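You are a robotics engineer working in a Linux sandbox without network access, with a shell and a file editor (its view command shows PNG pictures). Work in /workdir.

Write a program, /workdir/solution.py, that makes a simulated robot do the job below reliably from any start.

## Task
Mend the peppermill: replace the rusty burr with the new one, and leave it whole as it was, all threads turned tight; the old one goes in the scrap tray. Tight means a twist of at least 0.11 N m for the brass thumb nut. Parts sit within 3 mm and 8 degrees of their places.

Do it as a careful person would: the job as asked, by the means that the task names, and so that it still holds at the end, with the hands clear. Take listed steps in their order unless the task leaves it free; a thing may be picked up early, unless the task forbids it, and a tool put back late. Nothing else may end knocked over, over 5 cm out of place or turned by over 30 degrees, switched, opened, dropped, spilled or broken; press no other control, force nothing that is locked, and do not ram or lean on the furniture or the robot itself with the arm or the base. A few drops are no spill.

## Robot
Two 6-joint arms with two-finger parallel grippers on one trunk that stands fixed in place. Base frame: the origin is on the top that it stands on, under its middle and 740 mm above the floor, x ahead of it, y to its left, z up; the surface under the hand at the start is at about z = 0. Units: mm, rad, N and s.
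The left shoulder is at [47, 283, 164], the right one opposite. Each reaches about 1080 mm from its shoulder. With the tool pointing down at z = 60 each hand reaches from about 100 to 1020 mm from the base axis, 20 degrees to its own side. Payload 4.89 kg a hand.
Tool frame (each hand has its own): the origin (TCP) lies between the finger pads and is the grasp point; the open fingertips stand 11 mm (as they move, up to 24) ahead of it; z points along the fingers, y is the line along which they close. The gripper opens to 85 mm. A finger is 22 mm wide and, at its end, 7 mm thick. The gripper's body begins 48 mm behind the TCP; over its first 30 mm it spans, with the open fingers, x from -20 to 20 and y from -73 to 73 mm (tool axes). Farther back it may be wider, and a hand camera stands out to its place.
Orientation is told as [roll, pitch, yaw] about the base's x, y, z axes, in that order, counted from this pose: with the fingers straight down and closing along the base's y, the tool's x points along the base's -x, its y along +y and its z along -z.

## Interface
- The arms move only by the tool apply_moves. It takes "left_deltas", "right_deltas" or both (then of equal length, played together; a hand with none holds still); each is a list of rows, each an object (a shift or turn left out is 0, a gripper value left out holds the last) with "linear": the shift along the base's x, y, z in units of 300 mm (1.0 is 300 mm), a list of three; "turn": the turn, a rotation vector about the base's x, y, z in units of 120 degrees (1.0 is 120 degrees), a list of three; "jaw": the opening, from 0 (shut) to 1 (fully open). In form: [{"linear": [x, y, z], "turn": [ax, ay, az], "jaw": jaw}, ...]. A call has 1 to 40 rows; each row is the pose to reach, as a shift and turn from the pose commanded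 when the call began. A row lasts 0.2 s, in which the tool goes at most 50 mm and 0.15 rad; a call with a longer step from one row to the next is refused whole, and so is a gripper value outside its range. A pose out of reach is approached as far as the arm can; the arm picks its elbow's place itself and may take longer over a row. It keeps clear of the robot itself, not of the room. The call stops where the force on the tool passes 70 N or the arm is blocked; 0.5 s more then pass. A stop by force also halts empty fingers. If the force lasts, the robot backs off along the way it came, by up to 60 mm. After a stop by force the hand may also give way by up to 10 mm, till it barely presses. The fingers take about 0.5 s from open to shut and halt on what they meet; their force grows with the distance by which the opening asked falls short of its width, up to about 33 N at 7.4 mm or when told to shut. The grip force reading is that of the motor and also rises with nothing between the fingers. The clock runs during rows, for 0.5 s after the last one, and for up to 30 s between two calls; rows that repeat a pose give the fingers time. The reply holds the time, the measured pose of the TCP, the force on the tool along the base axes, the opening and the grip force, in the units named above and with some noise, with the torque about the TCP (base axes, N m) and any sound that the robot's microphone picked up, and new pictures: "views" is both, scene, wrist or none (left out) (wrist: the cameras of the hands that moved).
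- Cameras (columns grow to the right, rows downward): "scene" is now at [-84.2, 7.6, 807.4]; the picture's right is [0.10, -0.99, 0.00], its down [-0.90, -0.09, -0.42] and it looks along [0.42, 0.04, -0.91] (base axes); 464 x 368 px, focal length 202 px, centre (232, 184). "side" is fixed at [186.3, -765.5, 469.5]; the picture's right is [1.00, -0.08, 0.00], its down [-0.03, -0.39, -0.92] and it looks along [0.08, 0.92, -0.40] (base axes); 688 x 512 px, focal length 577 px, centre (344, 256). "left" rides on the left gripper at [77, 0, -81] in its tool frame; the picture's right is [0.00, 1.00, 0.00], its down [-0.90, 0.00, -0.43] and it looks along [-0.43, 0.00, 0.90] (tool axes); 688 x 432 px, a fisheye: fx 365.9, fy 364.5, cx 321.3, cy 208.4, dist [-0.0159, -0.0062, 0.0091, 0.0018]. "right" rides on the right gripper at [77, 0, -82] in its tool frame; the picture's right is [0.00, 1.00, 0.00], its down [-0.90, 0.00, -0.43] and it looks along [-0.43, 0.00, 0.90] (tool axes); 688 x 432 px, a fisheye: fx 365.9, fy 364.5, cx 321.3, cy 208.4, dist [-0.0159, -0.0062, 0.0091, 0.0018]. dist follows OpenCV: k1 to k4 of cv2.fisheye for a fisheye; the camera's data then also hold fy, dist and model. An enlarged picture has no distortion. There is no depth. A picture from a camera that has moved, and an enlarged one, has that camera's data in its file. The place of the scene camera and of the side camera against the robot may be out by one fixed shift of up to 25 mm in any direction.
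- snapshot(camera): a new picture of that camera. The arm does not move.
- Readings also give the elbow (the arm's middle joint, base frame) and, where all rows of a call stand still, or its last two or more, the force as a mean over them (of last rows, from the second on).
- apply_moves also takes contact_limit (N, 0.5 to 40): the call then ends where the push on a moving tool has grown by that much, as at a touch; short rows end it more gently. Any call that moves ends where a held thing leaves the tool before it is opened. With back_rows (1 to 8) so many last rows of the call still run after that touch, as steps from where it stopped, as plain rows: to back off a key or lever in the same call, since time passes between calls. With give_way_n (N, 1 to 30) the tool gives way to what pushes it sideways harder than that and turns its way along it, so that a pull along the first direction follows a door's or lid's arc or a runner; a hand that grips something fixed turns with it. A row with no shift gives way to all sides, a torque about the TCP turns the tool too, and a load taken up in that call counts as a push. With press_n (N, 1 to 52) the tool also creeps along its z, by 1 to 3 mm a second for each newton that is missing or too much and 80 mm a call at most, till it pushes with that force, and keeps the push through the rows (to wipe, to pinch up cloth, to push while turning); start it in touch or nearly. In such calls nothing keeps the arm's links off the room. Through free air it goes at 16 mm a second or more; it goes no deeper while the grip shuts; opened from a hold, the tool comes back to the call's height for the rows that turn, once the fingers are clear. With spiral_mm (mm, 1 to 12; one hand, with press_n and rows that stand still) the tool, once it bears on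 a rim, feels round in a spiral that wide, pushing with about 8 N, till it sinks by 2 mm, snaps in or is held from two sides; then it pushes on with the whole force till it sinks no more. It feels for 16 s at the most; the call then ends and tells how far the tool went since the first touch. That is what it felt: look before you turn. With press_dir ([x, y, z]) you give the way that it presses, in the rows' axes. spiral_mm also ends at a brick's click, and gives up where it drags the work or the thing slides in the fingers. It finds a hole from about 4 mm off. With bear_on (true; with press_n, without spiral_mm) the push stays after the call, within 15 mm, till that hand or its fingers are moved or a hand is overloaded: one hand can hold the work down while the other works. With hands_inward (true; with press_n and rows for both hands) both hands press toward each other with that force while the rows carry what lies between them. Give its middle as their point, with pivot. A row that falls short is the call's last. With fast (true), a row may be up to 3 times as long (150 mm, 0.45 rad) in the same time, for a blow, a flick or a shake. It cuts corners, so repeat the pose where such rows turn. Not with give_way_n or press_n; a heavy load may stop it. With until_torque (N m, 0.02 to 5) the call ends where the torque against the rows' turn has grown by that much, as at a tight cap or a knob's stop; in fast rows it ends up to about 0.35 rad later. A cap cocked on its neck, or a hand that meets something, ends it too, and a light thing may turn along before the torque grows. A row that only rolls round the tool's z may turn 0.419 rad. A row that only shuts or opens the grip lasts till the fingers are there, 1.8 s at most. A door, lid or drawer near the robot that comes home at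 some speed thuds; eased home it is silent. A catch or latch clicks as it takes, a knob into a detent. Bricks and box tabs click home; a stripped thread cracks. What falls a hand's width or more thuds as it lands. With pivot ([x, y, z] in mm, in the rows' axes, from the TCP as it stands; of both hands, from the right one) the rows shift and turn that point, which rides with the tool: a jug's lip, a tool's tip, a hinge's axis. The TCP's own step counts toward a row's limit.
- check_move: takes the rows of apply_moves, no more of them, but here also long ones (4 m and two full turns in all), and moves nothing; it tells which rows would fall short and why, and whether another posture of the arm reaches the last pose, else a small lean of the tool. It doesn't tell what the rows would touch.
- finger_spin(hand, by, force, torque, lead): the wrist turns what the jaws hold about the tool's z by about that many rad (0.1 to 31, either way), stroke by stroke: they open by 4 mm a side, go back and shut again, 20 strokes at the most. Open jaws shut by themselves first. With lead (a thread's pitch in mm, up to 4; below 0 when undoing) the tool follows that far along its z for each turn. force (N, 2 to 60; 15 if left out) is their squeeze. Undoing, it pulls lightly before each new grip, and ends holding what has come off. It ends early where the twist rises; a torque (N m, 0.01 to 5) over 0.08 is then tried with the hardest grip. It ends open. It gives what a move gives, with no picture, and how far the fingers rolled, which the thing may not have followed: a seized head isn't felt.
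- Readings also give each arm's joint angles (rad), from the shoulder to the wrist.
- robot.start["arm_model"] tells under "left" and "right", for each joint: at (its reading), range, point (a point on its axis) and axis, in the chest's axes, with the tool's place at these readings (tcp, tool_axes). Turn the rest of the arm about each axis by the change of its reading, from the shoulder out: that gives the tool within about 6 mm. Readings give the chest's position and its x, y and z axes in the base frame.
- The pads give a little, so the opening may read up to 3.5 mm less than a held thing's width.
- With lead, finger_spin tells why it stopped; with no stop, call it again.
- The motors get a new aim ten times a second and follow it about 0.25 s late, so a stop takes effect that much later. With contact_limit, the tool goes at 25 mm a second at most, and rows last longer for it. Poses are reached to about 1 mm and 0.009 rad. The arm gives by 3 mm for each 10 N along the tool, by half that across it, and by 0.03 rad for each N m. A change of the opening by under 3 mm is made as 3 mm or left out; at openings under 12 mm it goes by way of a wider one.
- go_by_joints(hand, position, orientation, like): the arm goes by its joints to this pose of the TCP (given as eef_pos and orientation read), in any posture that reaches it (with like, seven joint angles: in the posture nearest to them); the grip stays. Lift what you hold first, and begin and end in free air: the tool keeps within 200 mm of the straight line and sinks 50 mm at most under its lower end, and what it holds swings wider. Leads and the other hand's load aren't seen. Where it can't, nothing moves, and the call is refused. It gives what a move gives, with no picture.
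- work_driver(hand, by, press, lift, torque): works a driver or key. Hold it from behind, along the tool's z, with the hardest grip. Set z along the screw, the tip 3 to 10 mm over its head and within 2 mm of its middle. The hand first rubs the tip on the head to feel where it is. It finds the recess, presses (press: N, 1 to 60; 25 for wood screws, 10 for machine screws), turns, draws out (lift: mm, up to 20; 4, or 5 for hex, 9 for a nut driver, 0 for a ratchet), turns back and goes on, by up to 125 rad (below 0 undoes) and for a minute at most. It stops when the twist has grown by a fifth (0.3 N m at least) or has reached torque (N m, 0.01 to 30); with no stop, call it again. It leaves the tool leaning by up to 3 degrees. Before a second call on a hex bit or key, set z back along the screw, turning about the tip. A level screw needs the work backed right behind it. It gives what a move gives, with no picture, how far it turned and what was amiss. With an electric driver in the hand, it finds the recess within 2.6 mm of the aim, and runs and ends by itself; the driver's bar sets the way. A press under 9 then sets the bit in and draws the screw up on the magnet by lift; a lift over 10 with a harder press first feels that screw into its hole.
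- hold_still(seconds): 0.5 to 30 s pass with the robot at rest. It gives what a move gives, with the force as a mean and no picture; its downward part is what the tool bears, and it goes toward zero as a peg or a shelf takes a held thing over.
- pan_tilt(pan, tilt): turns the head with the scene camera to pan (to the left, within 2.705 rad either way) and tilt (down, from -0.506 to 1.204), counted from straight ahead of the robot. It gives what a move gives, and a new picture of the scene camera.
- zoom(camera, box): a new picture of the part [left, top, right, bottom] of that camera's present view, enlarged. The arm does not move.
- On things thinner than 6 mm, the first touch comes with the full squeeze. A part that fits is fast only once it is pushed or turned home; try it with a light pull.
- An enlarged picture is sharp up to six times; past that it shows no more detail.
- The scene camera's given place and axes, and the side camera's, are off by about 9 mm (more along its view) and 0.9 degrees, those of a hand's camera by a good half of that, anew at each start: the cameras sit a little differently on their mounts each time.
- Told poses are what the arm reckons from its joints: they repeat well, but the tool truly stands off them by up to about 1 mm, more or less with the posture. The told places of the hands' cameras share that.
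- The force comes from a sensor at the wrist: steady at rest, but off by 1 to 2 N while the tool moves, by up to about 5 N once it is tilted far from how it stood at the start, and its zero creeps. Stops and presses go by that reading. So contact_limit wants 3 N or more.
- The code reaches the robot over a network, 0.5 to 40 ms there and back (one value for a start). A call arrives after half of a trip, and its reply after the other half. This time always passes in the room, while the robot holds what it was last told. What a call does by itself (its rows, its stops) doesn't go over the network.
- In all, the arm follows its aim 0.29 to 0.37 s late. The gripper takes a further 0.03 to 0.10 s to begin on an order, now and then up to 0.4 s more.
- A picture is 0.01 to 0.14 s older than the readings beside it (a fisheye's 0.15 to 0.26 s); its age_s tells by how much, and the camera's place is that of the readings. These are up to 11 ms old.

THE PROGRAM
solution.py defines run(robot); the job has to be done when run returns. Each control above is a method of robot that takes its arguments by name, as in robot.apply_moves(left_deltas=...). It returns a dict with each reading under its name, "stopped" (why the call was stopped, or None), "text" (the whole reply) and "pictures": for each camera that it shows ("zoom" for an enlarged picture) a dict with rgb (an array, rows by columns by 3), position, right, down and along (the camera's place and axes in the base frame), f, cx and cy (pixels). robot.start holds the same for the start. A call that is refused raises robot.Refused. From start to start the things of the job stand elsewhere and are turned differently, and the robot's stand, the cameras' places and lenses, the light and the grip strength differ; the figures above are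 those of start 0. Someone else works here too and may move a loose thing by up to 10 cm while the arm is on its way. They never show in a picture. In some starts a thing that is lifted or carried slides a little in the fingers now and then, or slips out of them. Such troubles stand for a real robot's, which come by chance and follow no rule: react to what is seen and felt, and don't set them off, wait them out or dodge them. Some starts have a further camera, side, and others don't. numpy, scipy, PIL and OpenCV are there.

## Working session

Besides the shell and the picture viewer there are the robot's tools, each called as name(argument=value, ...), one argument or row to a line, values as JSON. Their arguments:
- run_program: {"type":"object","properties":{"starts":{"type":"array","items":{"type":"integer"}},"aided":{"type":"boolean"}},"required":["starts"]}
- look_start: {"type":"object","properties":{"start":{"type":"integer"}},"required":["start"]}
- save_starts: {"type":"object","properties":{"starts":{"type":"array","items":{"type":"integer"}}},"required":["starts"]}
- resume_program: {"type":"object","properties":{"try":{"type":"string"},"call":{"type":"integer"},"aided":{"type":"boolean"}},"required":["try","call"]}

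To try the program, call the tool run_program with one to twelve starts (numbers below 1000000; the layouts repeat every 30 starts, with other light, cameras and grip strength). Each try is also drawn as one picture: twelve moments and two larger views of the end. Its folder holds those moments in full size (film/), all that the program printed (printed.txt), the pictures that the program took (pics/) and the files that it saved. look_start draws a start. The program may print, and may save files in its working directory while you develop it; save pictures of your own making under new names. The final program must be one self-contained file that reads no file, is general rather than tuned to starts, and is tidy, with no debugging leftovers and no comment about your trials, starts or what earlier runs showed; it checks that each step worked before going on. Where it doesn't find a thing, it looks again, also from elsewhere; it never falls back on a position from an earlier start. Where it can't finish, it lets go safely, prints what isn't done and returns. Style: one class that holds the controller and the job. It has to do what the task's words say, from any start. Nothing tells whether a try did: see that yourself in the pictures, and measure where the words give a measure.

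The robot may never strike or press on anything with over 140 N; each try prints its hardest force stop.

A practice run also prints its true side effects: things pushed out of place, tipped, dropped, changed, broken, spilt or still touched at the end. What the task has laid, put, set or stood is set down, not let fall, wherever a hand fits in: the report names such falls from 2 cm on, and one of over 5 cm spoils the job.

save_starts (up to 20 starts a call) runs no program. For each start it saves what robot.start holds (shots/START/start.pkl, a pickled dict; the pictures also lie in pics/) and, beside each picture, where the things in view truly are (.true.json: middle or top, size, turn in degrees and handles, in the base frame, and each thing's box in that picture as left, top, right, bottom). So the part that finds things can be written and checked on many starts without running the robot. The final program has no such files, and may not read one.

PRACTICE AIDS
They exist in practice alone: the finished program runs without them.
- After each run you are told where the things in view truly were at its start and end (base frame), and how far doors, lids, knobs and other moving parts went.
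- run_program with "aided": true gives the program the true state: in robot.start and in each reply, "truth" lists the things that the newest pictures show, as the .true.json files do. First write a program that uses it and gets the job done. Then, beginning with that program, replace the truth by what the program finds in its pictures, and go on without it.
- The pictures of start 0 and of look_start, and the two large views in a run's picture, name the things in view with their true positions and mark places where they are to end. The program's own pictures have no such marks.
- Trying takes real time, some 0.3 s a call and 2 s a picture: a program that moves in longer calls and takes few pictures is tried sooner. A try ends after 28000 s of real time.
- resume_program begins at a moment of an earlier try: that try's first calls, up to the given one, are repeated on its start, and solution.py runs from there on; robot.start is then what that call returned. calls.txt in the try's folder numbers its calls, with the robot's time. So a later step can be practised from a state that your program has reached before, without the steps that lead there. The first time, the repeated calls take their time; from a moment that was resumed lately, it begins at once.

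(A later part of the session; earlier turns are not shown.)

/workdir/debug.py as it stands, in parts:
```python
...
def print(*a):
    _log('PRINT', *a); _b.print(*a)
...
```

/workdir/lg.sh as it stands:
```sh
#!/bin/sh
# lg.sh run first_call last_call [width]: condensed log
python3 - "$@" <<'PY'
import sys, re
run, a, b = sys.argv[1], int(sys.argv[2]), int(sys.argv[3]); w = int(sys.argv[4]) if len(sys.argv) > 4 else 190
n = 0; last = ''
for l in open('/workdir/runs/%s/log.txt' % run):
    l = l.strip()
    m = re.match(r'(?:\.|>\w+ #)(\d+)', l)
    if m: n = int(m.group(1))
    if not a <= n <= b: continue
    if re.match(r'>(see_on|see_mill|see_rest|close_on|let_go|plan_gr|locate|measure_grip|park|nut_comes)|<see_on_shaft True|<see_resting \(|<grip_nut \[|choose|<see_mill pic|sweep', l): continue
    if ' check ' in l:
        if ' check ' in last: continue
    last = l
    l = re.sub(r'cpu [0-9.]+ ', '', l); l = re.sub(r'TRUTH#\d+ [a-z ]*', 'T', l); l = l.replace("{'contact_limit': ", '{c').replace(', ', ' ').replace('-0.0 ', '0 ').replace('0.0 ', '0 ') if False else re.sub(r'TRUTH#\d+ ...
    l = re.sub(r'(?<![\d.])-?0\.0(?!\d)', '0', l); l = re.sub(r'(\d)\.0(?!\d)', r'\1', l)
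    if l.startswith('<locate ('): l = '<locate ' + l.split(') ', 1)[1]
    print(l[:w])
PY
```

run_program(
  starts=[97,105,106,107,110,111,112,113,114,115,116,117],
  aided=true,
)

```text
start 97: the program ran to its end; ended at 689 s after 428 calls; force stops 0; side effects: none; picture: runs/049_start97/film.png
truly, at the start (base frame, mm): peppermill body middle [296.0, -23.0, 69.0], turned -52.0 degrees; new burr middle [246.0, -329.0, 19.0], turned -65.0 degrees; brass hopper middle [296.0, -23.0, 89.0], turned -52.0 degrees; mill crank middle [315.0, -47.0, 130.0], turned -52.0 degrees; brass thumb nut middle [296.0, -23.0, 137.0], turned -52.0 degrees; rusty burr middle [296.0, -23.0, 79.0], turned -52.0 degrees; mill scrap top [262.0, 328.0, 4.0], turned -123.0 degrees; peppermill leaflet middle [493.0, -78.0, 133.0], turned -90.0 degrees
truly, at the end (base frame, mm): peppermill body middle [294.0, -24.0, 69.0], turned -52.0 degrees; new burr middle [294.0, -24.0, 79.0], turned -52.0 degrees; brass hopper middle [294.0, -24.0, 89.0], turned -53.0 degrees; mill crank middle [311.0, -49.0, 130.0], turned -56.0 degrees; brass thumb nut middle [294.0, -24.0, 136.0], turned -16.0 degrees; rusty burr middle [261.0, 328.0, 18.0], turned -77.0 degrees; mill scrap top [262.0, 328.0, 4.0], turned -123.0 degrees; peppermill leaflet middle [493.0, -78.0, 133.0], turned -90.0 degrees; blue spares tray middle [246.0, -329.0, 6.0], turned -65.0 degrees; scrap tray middle [262.0, 328.0, 11.0], turned -123.0 degrees
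The mill is mended.

start 105: the program ran to its end; ended at 665 s after 430 calls; force stops 0; side effects: none; picture: runs/049_start105/film.png
truly, at the start (base frame, mm): peppermill body middle [227.0, 40.0, 69.0], turned -107.0 degrees; new burr middle [229.0, -313.0, 19.0], turned -70.0 degrees; brass hopper middle [227.0, 40.0, 89.0], turned -107.0 degrees; mill crank middle [218.0, 10.0, 130.0], turned -107.0 degrees; brass thumb nut middle [227.0, 40.0, 137.0], turned -107.0 degrees; rusty burr middle [227.0, 40.0, 79.0], turned -107.0 degrees; mill scrap top [221.0, 284.0, 4.0], turned -71.0 degrees; peppermill leaflet middle [506.0, 12.0, 133.0], turned -89.0 degrees; scrap tray middle [221.0, 284.0, 11.0], turned -71.0 degrees
truly, at the end (base frame, mm): peppermill body middle [227.0, 40.0, 69.0], turned -108.0 degrees; new burr middle [227.0, 40.0, 79.0], turned -108.0 degrees; brass hopper middle [227.0, 40.0, 89.0], turned -108.0 degrees; mill crank middle [218.0, 11.0, 130.0], turned -108.0 degrees; brass thumb nut middle [227.0, 40.0, 136.0], turned -140.0 degrees; rusty burr middle [222.0, 285.0, 18.0], turned -77.0 degrees; mill scrap top [221.0, 284.0, 4.0], turned -71.0 degrees; peppermill leaflet middle [506.0, 12.0, 133.0], turned -89.0 degrees; scrap tray middle [221.0, 284.0, 11.0], turned -71.0 degrees; blue spares tray middle [229.0, -313.0, 6.0], turned -70.0 degrees
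The mill is mended.

start 106: the program ran to its end; ended at 617 s after 413 calls; force stops 0; side effects: none; picture: runs/049_start106/film.png
truly, at the start (base frame, mm): peppermill body middle [280.0, -9.0, 69.0], turned -51.0 degrees; new burr middle [380.0, -233.0, 19.0], turned -61.0 degrees; brass hopper middle [280.0, -9.0, 89.0], turned -51.0 degrees; mill crank middle [299.0, -33.0, 130.0], turned -51.0 degrees; brass thumb nut middle [280.0, -9.0, 137.0], turned -51.0 degrees; rusty burr middle [280.0, -9.0, 79.0], turned -51.0 degrees; mill scrap top [340.0, 219.0, 4.0], turned -67.0 degrees; peppermill leaflet middle [603.0, -122.0, 133.0], turned -88.0 degrees; blue spares tray middle [380.0, -233.0, 6.0], turned -61.0 degrees; scrap tray middle [340.0, 219.0, 11.0], turned -67.0 degrees
truly, at the end (base frame, mm): peppermill body middle [279.0, -9.0, 69.0], turned -51.0 degrees; new burr middle [279.0, -9.0, 79.0], turned -51.0 degrees; brass hopper middle [279.0, -9.0, 89.0], turned -52.0 degrees; mill crank middle [297.0, -33.0, 130.0], turned -54.0 degrees; brass thumb nut middle [279.0, -9.0, 136.0], turned -27.0 degrees; rusty burr middle [341.0, 220.0, 18.0], turned -77.0 degrees; mill scrap top [340.0, 219.0, 4.0], turned -67.0 degrees; scrap tray middle [340.0, 219.0, 11.0], turned -67.0 degrees; blue spares tray middle [380.0, -233.0, 6.0], turned -61.0 degrees; peppermill leaflet middle [603.0, -122.0, 133.0], turned -88.0 degrees
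The mill is mended.

start 107: the program ran to its end; ended at 693 s after 436 calls; force stops 0; side effects: none; picture: runs/049_start107/film.png
truly, at the start (base frame, mm): peppermill body middle [277.0, -76.0, 69.0], turned -83.0 degrees; new burr middle [203.0, -376.0, 19.0], turned -90.0 degrees; brass hopper middle [277.0, -76.0, 89.0], turned -83.0 degrees; mill crank middle [280.0, -107.0, 130.0], turned -83.0 degrees; brass thumb nut middle [277.0, -76.0, 137.0], turned -83.0 degrees; rusty burr middle [277.0, -76.0, 79.0], turned -83.0 degrees; mill scrap top [210.0, 242.0, 4.0], turned -113.0 degrees; peppermill leaflet middle [465.0, 6.0, 133.0], turned -94.0 degrees
truly, at the end (base frame, mm): peppermill body middle [277.0, -76.0, 69.0], turned -83.0 degrees; new burr middle [277.0, -76.0, 79.0], turned -82.0 degrees; brass hopper middle [277.0, -76.0, 89.0], turned -83.0 degrees; mill crank middle [280.0, -106.0, 130.0], turned -83.0 degrees; brass thumb nut middle [277.0, -76.0, 136.0], turned -75.0 degrees; rusty burr middle [211.0, 241.0, 18.0], turned -76.0 degrees; mill scrap top [210.0, 242.0, 4.0], turned -113.0 degrees; peppermill leaflet middle [465.0, 6.0, 133.0], turned -94.0 degrees; blue spares tray middle [203.0, -376.0, 6.0], turned -90.0 degrees; scrap tray middle [210.0, 242.0, 11.0], turned -113.0 degrees
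the rusty burr did not come up freely; trying again
the crank is not where it was; trying again
The mill is mended.

start 110: the program ran to its end; ended at 688 s after 459 calls; force stops 0; side effects: none; picture: runs/049_start110/film.png
truly, at the start (base frame, mm): peppermill body middle [234.0, 101.0, 69.0], turned -149.0 degrees; new burr middle [207.0, -283.0, 19.0], turned -114.0 degrees; brass hopper middle [234.0, 101.0, 89.0], turned -149.0 degrees; mill crank middle [208.0, 86.0, 130.0], turned -149.0 degrees; brass thumb nut middle [234.0, 101.0, 137.0], turned -149.0 degrees; rusty burr middle [234.0, 101.0, 79.0], turned -149.0 degrees; mill scrap top [182.0, 276.0, 4.0], turned -69.0 degrees; peppermill leaflet middle [445.0, 45.0, 133.0], turned -95.0 degrees
truly, at the end (base frame, mm): peppermill body middle [234.0, 101.0, 69.0], turned -149.0 degrees; new burr middle [234.0, 101.0, 79.0], turned -149.0 degrees; brass hopper middle [234.0, 101.0, 89.0], turned -150.0 degrees; mill crank middle [207.0, 86.0, 130.0], turned -151.0 degrees; brass thumb nut middle [234.0, 101.0, 136.0], turned 140.0 degrees; rusty burr middle [206.0, 277.0, 18.0], turned -45.0 degrees; mill scrap top [182.0, 276.0, 4.0], turned -69.0 degrees; peppermill leaflet middle [445.0, 45.0, 133.0], turned -95.0 degrees; scrap tray middle [182.0, 276.0, 11.0], turned -69.0 degrees
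The mill is mended.

start 111: the program ran to its end; ended at 634 s after 403 calls; force stops 0; side effects: none; picture: runs/049_start111/film.png
truly, at the start (base frame, mm): peppermill body middle [236.0, 93.0, 69.0], turned -37.0 degrees; new burr middle [251.0, -244.0, 19.0], turned -91.0 degrees; brass hopper middle [236.0, 93.0, 89.0], turned -37.0 degrees; mill crank middle [260.0, 74.0, 130.0], turned -37.0 degrees; brass thumb nut middle [236.0, 93.0, 137.0], turned -37.0 degrees; rusty burr middle [236.0, 93.0, 79.0], turned -37.0 degrees; mill scrap top [266.0, 332.0, 4.0], turned -96.0 degrees; peppermill leaflet middle [551.0, 131.0, 133.0], turned -99.0 degrees; scrap tray middle [266.0, 332.0, 11.0], turned -96.0 degrees
truly, at the end (base frame, mm): peppermill body middle [235.0, 92.0, 69.0], turned -37.0 degrees; new burr middle [235.0, 93.0, 79.0], turned -38.0 degrees; brass hopper middle [234.0, 92.0, 89.0], turned -37.0 degrees; mill crank middle [259.0, 74.0, 130.0], turned -38.0 degrees; brass thumb nut middle [235.0, 92.0, 136.0], turned 0.0 degrees; rusty burr middle [266.0, 333.0, 18.0], turned -77.0 degrees; mill scrap top [266.0, 332.0, 4.0], turned -96.0 degrees; scrap tray middle [266.0, 332.0, 11.0], turned -96.0 degrees; peppermill leaflet middle [551.0, 131.0, 133.0], turned -99.0 degrees; blue spares tray middle [251.0, -244.0, 6.0], turned -91.0 degrees
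The mill is mended.

start 112: the program ran to its end; ended at 631 s after 403 calls; force stops 0; side effects: none; picture: runs/049_start112/film.png
truly, at the start (base frame, mm): peppermill body middle [164.0, 48.0, 69.0], turned -35.0 degrees; new burr middle [223.0, -324.0, 19.0], turned -72.0 degrees; brass hopper middle [164.0, 48.0, 89.0], turned -35.0 degrees; mill crank middle [189.0, 30.0, 130.0], turned -35.0 degrees; brass thumb nut middle [164.0, 48.0, 137.0], turned -35.0 degrees; rusty burr middle [164.0, 48.0, 79.0], turned -35.0 degrees; mill scrap top [317.0, 292.0, 4.0], turned -63.0 degrees; peppermill leaflet middle [435.0, -79.0, 133.0], turned -90.0 degrees; scrap tray middle [317.0, 292.0, 11.0], turned -63.0 degrees
truly, at the end (base frame, mm): peppermill body middle [164.0, 48.0, 69.0], turned -35.0 degrees; new burr middle [164.0, 48.0, 79.0], turned -35.0 degrees; brass hopper middle [164.0, 49.0, 89.0], turned -35.0 degrees; mill crank middle [189.0, 31.0, 130.0], turned -36.0 degrees; brass thumb nut middle [164.0, 48.0, 136.0], turned 2.0 degrees; rusty burr middle [318.0, 293.0, 18.0], turned -77.0 degrees; mill scrap top [317.0, 292.0, 4.0], turned -63.0 degrees; peppermill leaflet middle [435.0, -79.0, 133.0], turned -90.0 degrees; scrap tray middle [317.0, 292.0, 11.0], turned -63.0 degrees
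The mill is mended.

start 113: the program ran to its end; ended at 624 s after 381 calls; force stops 0; side effects: none; picture: runs/049_start113/film.png
truly, at the start (base frame, mm): peppermill body middle [301.0, -27.0, 69.0], turned -82.0 degrees; new burr middle [284.0, -292.0, 19.0], turned -73.0 degrees; brass hopper middle [301.0, -27.0, 89.0], turned -82.0 degrees; mill crank middle [305.0, -57.0, 130.0], turned -82.0 degrees; brass thumb nut middle [301.0, -27.0, 137.0], turned -82.0 degrees; rusty burr middle [301.0, -27.0, 79.0], turned -82.0 degrees; mill scrap top [332.0, 259.0, 4.0], turned -65.0 degrees; peppermill leaflet middle [489.0, -90.0, 133.0], turned -88.0 degrees; blue spares tray middle [284.0, -292.0, 6.0], turned -73.0 degrees; scrap tray middle [332.0, 259.0, 11.0], turned -65.0 degrees
truly, at the end (base frame, mm): peppermill body middle [301.0, -26.0, 69.0], turned -82.0 degrees; new burr middle [301.0, -26.0, 79.0], turned -82.0 degrees; brass hopper middle [300.0, -26.0, 89.0], turned -82.0 degrees; mill crank middle [305.0, -56.0, 130.0], turned -82.0 degrees; brass thumb nut middle [301.0, -26.0, 136.0], turned -73.0 degrees; rusty burr middle [333.0, 260.0, 18.0], turned -77.0 degrees; mill scrap top [332.0, 259.0, 4.0], turned -65.0 degrees; peppermill leaflet middle [489.0, -90.0, 133.0], turned -88.0 degrees; blue spares tray middle [284.0, -292.0, 6.0], turned -73.0 degrees; scrap tray middle [332.0, 259.0, 11.0], turned -65.0 degrees
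The mill is mended.

start 114: the program ran to its end; ended at 622 s after 420 calls; force stops 0; side effects: none; picture: runs/049_start114/film.png
truly, at the start (base frame, mm): peppermill body middle [217.0, -21.0, 69.0], turned -85.0 degrees; new burr middle [233.0, -274.0, 19.0], turned -84.0 degrees; brass hopper middle [217.0, -21.0, 89.0], turned -85.0 degrees; mill crank middle [219.0, -52.0, 130.0], turned -85.0 degrees; brass thumb nut middle [217.0, -21.0, 137.0], turned -85.0 degrees; rusty burr middle [217.0, -21.0, 79.0], turned -85.0 degrees; mill scrap top [193.0, 261.0, 4.0], turned -107.0 degrees; peppermill leaflet middle [464.0, 2.0, 133.0], turned -94.0 degrees; blue spares tray middle [233.0, -274.0, 6.0], turned -84.0 degrees
truly, at the end (base frame, mm): peppermill body middle [217.0, -21.0, 69.0], turned -85.0 degrees; new burr middle [217.0, -21.0, 79.0], turned -85.0 degrees; brass hopper middle [217.0, -21.0, 89.0], turned -86.0 degrees; mill crank middle [219.0, -51.0, 130.0], turned -86.0 degrees; brass thumb nut middle [217.0, -21.0, 136.0], turned -92.0 degrees; rusty burr middle [204.0, 262.0, 18.0], turned -46.0 degrees; mill scrap top [193.0, 261.0, 4.0], turned -107.0 degrees; peppermill leaflet middle [464.0, 2.0, 133.0], turned -94.0 degrees; blue spares tray middle [233.0, -274.0, 6.0], turned -84.0 degrees; scrap tray middle [193.0, 261.0, 11.0], turned -107.0 degrees
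The mill is mended.

start 115: the program ran to its end; ended at 676 s after 429 calls; force stops 0; side effects: none; picture: runs/049_start115/film.png
truly, at the start (base frame, mm): peppermill body middle [324.0, -7.0, 69.0], turned -151.0 degrees; new burr middle [190.0, -291.0, 19.0], turned -79.0 degrees; brass hopper middle [324.0, -7.0, 89.0], turned -151.0 degrees; mill crank middle [297.0, -22.0, 130.0], turned -151.0 degrees; brass thumb nut middle [324.0, -7.0, 137.0], turned -151.0 degrees; rusty burr middle [324.0, -7.0, 79.0], turned -151.0 degrees; mill scrap top [334.0, 287.0, 4.0], turned -77.0 degrees; peppermill leaflet middle [533.0, 44.0, 133.0], turned -89.0 degrees; scrap tray middle [334.0, 287.0, 11.0], turned -77.0 degrees
truly, at the end (base frame, mm): peppermill body middle [324.0, -7.0, 69.0], turned -151.0 degrees; new burr middle [325.0, -7.0, 79.0], turned -151.0 degrees; brass hopper middle [324.0, -8.0, 89.0], turned -151.0 degrees; mill crank middle [298.0, -21.0, 130.0], turned -152.0 degrees; brass thumb nut middle [324.0, -7.0, 136.0], turned 152.0 degrees; rusty burr middle [335.0, 287.0, 18.0], turned -77.0 degrees; mill scrap top [334.0, 287.0, 4.0], turned -77.0 degrees; peppermill leaflet middle [533.0, 44.0, 133.0], turned -89.0 degrees; scrap tray middle [334.0, 287.0, 11.0], turned -77.0 degrees; blue spares tray middle [190.0, -291.0, 6.0], turned -79.0 degrees
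The mill is mended.

start 116: the program ran to its end; ended at 799 s after 503 calls; force stops 0; side effects: none; picture: runs/049_start116/film.png
truly, at the start (base frame, mm): peppermill body middle [221.0, -10.0, 69.0], turned -69.0 degrees; new burr middle [272.0, -221.0, 19.0], turned -102.0 degrees; brass hopper middle [221.0, -10.0, 89.0], turned -69.0 degrees; mill crank middle [232.0, -39.0, 130.0], turned -69.0 degrees; brass thumb nut middle [221.0, -10.0, 137.0], turned -69.0 degrees; rusty burr middle [221.0, -10.0, 79.0], turned -69.0 degrees; mill scrap top [195.0, 268.0, 4.0], turned -114.0 degrees; peppermill leaflet middle [487.0, -15.0, 133.0], turned -88.0 degrees; blue spares tray middle [272.0, -221.0, 6.0], turned -102.0 degrees
truly, at the end (base frame, mm): peppermill body middle [221.0, -11.0, 69.0], turned -70.0 degrees; new burr middle [221.0, -11.0, 79.0], turned -70.0 degrees; brass hopper middle [221.0, -11.0, 89.0], turned -70.0 degrees; mill crank middle [231.0, -39.0, 130.0], turned -71.0 degrees; brass thumb nut middle [221.0, -11.0, 136.0], turned 39.0 degrees; rusty burr middle [208.0, 268.0, 18.0], turned -45.0 degrees; mill scrap top [195.0, 268.0, 4.0], turned -114.0 degrees; peppermill leaflet middle [487.0, -15.0, 133.0], turned -88.0 degrees; blue spares tray middle [272.0, -221.0, 6.0], turned -102.0 degrees; scrap tray middle [195.0, 268.0, 11.0], turned -114.0 degrees
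the thumb nut slipped out of the fingers; trying again
the new burr slipped out of the fingers; trying again
The mill is mended.

start 117: the program ran to its end; ended at 619 s after 394 calls; force stops 0; side effects: none; picture: runs/049_start117/film.png
truly, at the start (base frame, mm): peppermill body middle [283.0, 65.0, 69.0], turned -73.0 degrees; new burr middle [221.0, -292.0, 19.0], turned -100.0 degrees; brass hopper middle [283.0, 65.0, 89.0], turned -73.0 degrees; mill crank middle [291.0, 36.0, 130.0], turned -73.0 degrees; brass thumb nut middle [283.0, 65.0, 137.0], turned -73.0 degrees; rusty burr middle [283.0, 65.0, 79.0], turned -73.0 degrees; mill scrap top [234.0, 275.0, 4.0], turned -60.0 degrees; peppermill leaflet middle [471.0, 55.0, 133.0], turned -92.0 degrees
truly, at the end (base frame, mm): peppermill body middle [282.0, 65.0, 69.0], turned -73.0 degrees; new burr middle [282.0, 65.0, 79.0], turned -73.0 degrees; brass hopper middle [282.0, 66.0, 89.0], turned -72.0 degrees; mill crank middle [292.0, 36.0, 130.0], turned -73.0 degrees; brass thumb nut middle [282.0, 65.0, 136.0], turned -63.0 degrees; rusty burr middle [235.0, 276.0, 18.0], turned -77.0 degrees; mill scrap top [234.0, 275.0, 4.0], turned -60.0 degrees; peppermill leaflet middle [471.0, 55.0, 133.0], turned -92.0 degrees; scrap tray middle [234.0, 275.0, 11.0], turned -60.0 degrees
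The mill is mended.
```

```bash
cd /workdir && python3 summ.py 049 q; python3 slips.py 049; n=$(grep -n "did not come up freely" runs/049_start107/log.txt | head -1 | cut -d: -f1); sed -n "$((n-16)),$((n+2))p" runs/049_start107/log.txt | cut -c1-330
```

```text
97 ok calls 428 clock 689.3 cal ['0.636'] spirals 2 torque ['0.250'] []
105 ok calls 430 clock 664.8 cal ['0.703'] spirals 2 torque ['0.270'] []
106 ok calls 413 clock 617.3 cal ['0.626'] spirals 2 torque ['0.260'] []
107 ok calls 436 clock 693.0 cal ['0.743'] spirals 1 torque ['0.240'] ['#153 the rusty burr did not come up freely', '#284 the crank is not where it was']
110 ok calls 459 clock 688.4 cal ['0.650'] spirals 3 torque ['0.220', '0.230'] ['#417 >straighten_crank #417']
111 ok calls 403 clock 633.9 cal ['0.600'] spirals 2 torque ['0.260'] []
112 ok calls 403 clock 631.3 cal ['0.649'] spirals 2 torque ['0.230'] []
113 ok calls 381 clock 624.1 cal ['0.719'] spirals 1 torque ['0.220'] []
114 ok calls 420 clock 621.6 cal ['0.681'] spirals 1 torque ['0.240'] []
115 ok calls 429 clock 676.3 cal ['0.695'] spirals 2 torque ['0.240', '0.240'] ['#387 >straighten_crank #387']
116 ok calls 503 clock 798.9 cal ['0.744'] spirals 2 torque ['0.320', '0.220'] ['#87 the thumb nut slipped out of the fingers', '#196 the new burr slipped out of the fingers', '#469 >straighten_crank #469']
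117 ok calls 394 clock 619.2 cal ['0.742'] spirals 2 torque ['0.230'] []
('measure_grip', 'crank') 53 med 0.88 [(0.691, '105#283'), (0.788, '105#111'), (0.8, '114#296'), (0.802, '115#110')]
('measure_grip', 'hopper') 54 med 0.85 [(0.765, '111#232'), (0.782, '111#236'), (0.789, '114#251'), (0.799, '114#265')]
('measure_grip', 'new burr') 42 med 0.88 [(0.8, '113#198'), (0.815, '110#220'), (0.815, '111#204'), (0.829, '110#231')]
('measure_grip', 'rusty burr') 12 med 0.86 [(0.838, '97#159'), (0.84, '105#166'), (0.846, '114#175'), (0.848, '106#154')]
('measure_grip', 'thumb nut') 52 med 0.88 [(0.806, '114#329'), (0.814, '114#337'), (0.815, '114#333'), (0.825, '117#95')]
('see_on_shaft', 'crank') 39 med 0.91 [(0.727, '111#283'), (0.761, '97#292'), (0.763, '115#427'), (0.788, '105#428')]
('see_on_shaft', 'hopper') 24 med 0.90 [(0.859, '105#256'), (0.876, '115#122'), (0.886, '111#130'), (0.886, '116#283')]
('see_on_shaft', 'new burr') 12 med 0.74 [(0.638, '117#217'), (0.643, '111#209'), (0.675, '97#210'), (0.688, '105#222')]
('see_on_shaft', 'rusty burr') 14 med 0.73 [(0.642, '115#143'), (0.654, '105#149'), (0.664, '111#156'), (0.684, '113#147')]
('see_on_shaft', 'thumb nut') 51 med 0.93 [(0.813, '111#399'), (0.815, '111#321'), (0.824, '111#317'), (0.836, '111#35')]
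('see_resting', 'crank') 84 med 0.88 [(0.011, '107#286'), (0.173, '107#298'), (0.207, '107#293'), (0.208, '107#298')]
('see_resting', 'hopper') 36 med 0.91 [(0.822, '97#220'), (0.825, '114#242'), (0.842, '97#141'), (0.844, '117#227')]
('see_resting', 'new burr') 73 med 0.50 [(0.163, '116#203'), (0.176, '116#203'), (0.18, '116#208'), (0.184, '116#208')]
('see_resting', 'rusty burr') 12 med 0.81 [(0.776, '105#172'), (0.787, '106#160'), (0.8, '116#183'), (0.802, '114#181')]
('see_resting', 'thumb nut') 82 med 0.84 [(0.24, '116#93'), (0.241, '116#93'), (0.258, '116#93'), (0.262, '116#93')]
049_start116 87 thumb nut hand [160, 130, 200] mill [221, -10] | [221, -11, 177] tilt 0 -> [162, 130, 10] tilt 0
049_start116 196 new burr hand [272, -222, 74] mill [221, -10] | [273, -221, 19] tilt 0 -> [279, -236, 19] tilt 0
    <plan_grasp (0.0 0.0 30.3 | -15.0 0.0 0.0) cpu 0.1 
    >locate #140 rusty burr 12
      >see_mill #140
      <see_mill pic#142 cpu 0.4 TRUTH#142 mill body [276.0, -76.0] yaw -83.0 tilt 0 z [0.0, 137.0] | est (276.5 -76.0 0.1 | 97.0 0.0 0.0) err [0.5, -0.0]
      >see_on_shaft #142 rusty burr pic#142
        match pic#142 rusty burr [(276.6 -76.0 67.3 | 97.0 -0.9 0.1), 0.748]
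        is_part rusty burr True q 0.75 col 0.75 rg 0.23 bg -0.09 g -0.53
      <see_on_shaft True cpu 0.1 
    <locate (276.6 -76.0 67.3 | 97.0 0.0 0.0) cpu 0.5 TRUTH#142 rusty burr [277.0, -76.0] yaw -83.0 tilt 0 z [65.0, 92.0] | est (276.6 -76.0 67.3 | 97.0 -0.9 0.1) err [-0.4, -0.0]
    .144 t252 {'contact_limit': 6} [277.0, -75.1, 97.2] [0.003, 0.0, 1.428] F [0.3, -0.2, -0.2] Mz 0.02 gap 48.4  
    >close_on #149 rusty burr
      .150 t258  [276.7, -75.1, 97.7] [0.003, -0.002, 1.428] F [0.6, -0.7, -0.3] Mz 0.02 gap 30.8  
    .151 t261 {'contact_limit': 7} [276.4, -75.1, 129.9] [0.003, 0.0, 1.428] F [-0.1, -0.3, -2.1] Mz 0.02 gap 30.8  
    .152 t263 {'contact_limit': 4} [276.6, -75.3, 109.0] [0.003, -0.002, 1.428] F [0.9, 0.0, -1.0] Mz 0.02 gap 30.8  
    >let_go #152 -inf
      .153 t264  [276.6, -75.3, 109.0] [0.003, -0.002, 1.428] F [0.7, -0.7, 0.0] Mz 0.01 gap 48.4  
  <pick RAISED InterruptedError('the rusty burr did not come up freely')
  PRINT the rusty burr did not come up freely; trying again
  >search #153 rusty burr
```

```bash
cd /workdir && python3 - <<'E'
import lzma,pickle,glob
out=pickle.loads(lzma.decompress(open('runs/049_start107/rec.pkl','rb').read()))
for i in (150,151,152): print(i,out[i][1],out[i][2]['stopped'],'|',out[i][2]['text'][:500])
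E
./lg.sh 049_start107 153 175 | grep -v "^match" | head -20; ./lg.sh 049_start110 300 459 | grep "locate\|see_on_sh\|torque\|straight\|match.*crank" | head -30
```

```text
150 {} None | head pan, tilt: [-0.112, 1.117]
151 {'contact_limit': 7} stopped in row 6 (right hand): the force on the tool changed by as much as was asked; the commanded pose now lies on the row's line, as far along as the tool got | head pan, tilt: [-0.112, 1.117]
stopped in row 6 (right hand): the force on the tool changed by as much as was asked; the commanded pose now lies on the row's line, as far along as the tool got
152 {'contact_limit': 4} stopped in row 10 (right hand): the force on the tool changed by as much as was asked; the commanded pose now lies on the row's line, as far along as the tool got | head pan, tilt: [-0.112, 1.117]
stopped in row 10 (right hand): the force on the tool changed by as much as was asked; the commanded pose now lies on the row's line, as far along as the tool got
.153 t264  [276.6 -75.3 109] [0.003 -0.002 1.428] F [0.7 -0.7 0] Mz 0.01 gap 48.4
<pick RAISED InterruptedError('the rusty burr did not come up freely')
PRINT the rusty burr did not come up freely; trying again
>search #153 rusty burr
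.154 t265  [276.5 -75.3 109] [0.003 -0.002 1.428] F [0.6 -0.5 0.2] Mz 0.01 gap 85.1
>rise #154
is_part rusty burr True q 0.84 col 0.75 rg 0.26 bg -0.08 g -0.30
<search None T[276 -77] yaw -84 tilt 0 z [65 92] | est (276.6 -76 65 | 97 -0.7 -0.2) err [0.6 1]
>pick #158 rusty burr
.159 t270  [276.8 -76.4 219.8] [0 0.002 1.293] F [0.4 -0.4 -0.5] Mz 0.01 gap 48.4
>rise #159
<plan_grasp (0 0 30.3 | -15 0 0) cpu 0.1
is_part rusty burr True q 0.86 col 0.75 rg 0.29 bg -0.09 g -0.45
<locate T[276 -77] yaw -84 tilt 0 z [65 92] | est (276.6 -75.9 65.6 | 97 -1.1 -0.1) err [0.6 1.1]
.165 t279 {c6} [277.1 -76.1 95.7] [0 0.002 1.433] F [1.1 -0.3 -0.2] Mz 0.02 gap 48.4
.166 t280  [276.9 -76.1 95.7] [0 0.004 1.435] F [1.2 -0.6 -0.4] Mz 0.03 gap 30.8
.167 t284 {c7} [276.6 -76.6 170.3] [0 0.002 1.433] F [0.5 -0.3 -1.3] Mz -0.01 gap 30.8
>scrap #167 rusty burr
>find_tray #170 scrap tray [pic#170]
<find_tray True T[210 242] yaw -113 tilt 0 z [0 22] | est (210.1 242.1 0 | 66.8 0 0) err [0.1 0.1]
match pic#303 crank [(234.2 101.6 116.5 | 30.7 -3.9 0) 0.893]
<locate T[207 86] yaw -149 tilt 5 z [110 146] | est (234.2 101.6 116.5 | 30.7 -3.9 0) err [1.4 0.4]
<locate T[240 -70] yaw 147 tilt 0 z [0 19] | est (240.4 -69.8 0.1 | 30.8 0 0) err [0.4 0.2]
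<locate T[240 -70] yaw 147 tilt 0 z [0 19] | est (240.6 -69.7 0.3 | 30.8 0 0) err [0.6 0.3]
<locate T[234 101] yaw 150 tilt 0 z [133 152] | est (234.2 101.3 133.9 | 30.5 0.5 -0.1) err [0.2 0.3]
<locate T[234 101] yaw 150 tilt 0 z [133 152] | est (234.3 101.3 134 | 30.7 0.4 0) err [0.3 0.3]
.355 t520 {'until_torque': 0.08} [234.6 101.8 160.3] [0 -0.004 1.012] F [2.7 3.8 0.5] Mz 0.03 gap 24.4
.356 t523 {'until_torque': 0.08} [234.5 101 159.9] [0 0 -1.838] F [2.7 0.6 0.8] Mz 0.04 gap 24.4
.363 t535 {'until_torque': 0.08} [234.7 101.6 159.6] [-0.002 -0.004 1.011] F [2.5 2.3 0.5] Mz 0.04 gap 24.4
.364 t538 {'until_torque': 0.08} [234.5 101.1 159.2] [0 -0.002 -1.841] F [3.1 0.1 0.3] Mz 0.03 gap 24.4
.370 t548 {'until_torque': 0.08} [234.6 101.4 158.4] [-0.002 -0.007 1.014] F [2.8 3 0.3] Mz 0.05 gap 24.4
.371 t550 {'until_torque': 0.08} [234.5 100.9 158] [0.002 0 -1.836] F [0.2 0.2 0.5] Mz 0.03 gap 24.4
.377 t561 {'until_torque': 0.08} [234.5 101.5 157.2] [0.002 0.001 1.009] F [3 -0.2 0.3] Mz 0.02 gap 24.8
.378 t564 {'until_torque': 0.08} [234.4 101.2 156.8] [-0.002 -0.002 -1.833] F [0.2 -0.2 0.2] Mz 0.04 gap 24.8
.384 t574 {'until_torque': 0.08} [234.6 101.3 156.2] [0 0.002 1.014] F [2.6 -0.2 -0.1] Mz 0.06 gap 24.8
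.385 t576 {'until_torque': 0.08} [234.5 101.1 155.8] [-0.002 -0.002 -1.834] F [-0.3 -0.7 0.4] Mz 0.05 gap 24.8
.391 t587 {'until_torque': 0.08} [234.6 101.3 155.5] [0.003 0 1.012] F [2.9 -0.2 0.6] Mz 0.04 gap 24.8
.392 t590 {'until_torque': 0.08} [234.3 101 155.1] [0 -0.003 -1.832] F [-0.4 0 0.4] Mz 0.05 gap 24.8
.398 t606 {'until_torque': 0.08} [234.5 101.1 154.6] [0.005 0 1.017] F [-0.3 0 0.6] Mz 0.05 gap 24.8
.399 t609 {'until_torque': 0.08} [234.6 101.1 154.5] [0.004 0.002 0.389] F [-0.4 0.2 0.5] Mz -0.05 gap 24.8 !! stopped in row 10 (right hand): the torque grew by the amount asked; the comman
>torque_up #399 127
<torque_up 0.220 cpu 0
<locate T[234 101] yaw 142 tilt 0 z [127 146] | est (234.2 101.3 127.8 | 30.6 0.6 0) err [0.2 0.3]
>crank_is_straight #415
match pic#417 crank [(234.3 101.4 115.8 | 27 0.2 -0.1) 0.908]
<crank_is_straight False cpu 0.6
>straighten_crank #417
.438 t664 {'until_torque': 0.08} [234.5 101.1 154.6] [0 0.008 -2.695] F [-0.2 0.3 0.7] Mz -0.06 gap 24.8 !! stopped in row 5 (right hand): the torque grew by the amount asked; the commanded 
>torque_up #438 127
<torque_up 0.230 cpu 0
```

```bash
cd /workdir && awk 'length > 120' main.py; python3 -m pyflakes main.py 2>&1 | head; cp main.py solution.py && python3 -c "import solution" && grep -c "truth" solution.py
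```

```text
python3.13: No module named pyflakes
0
```

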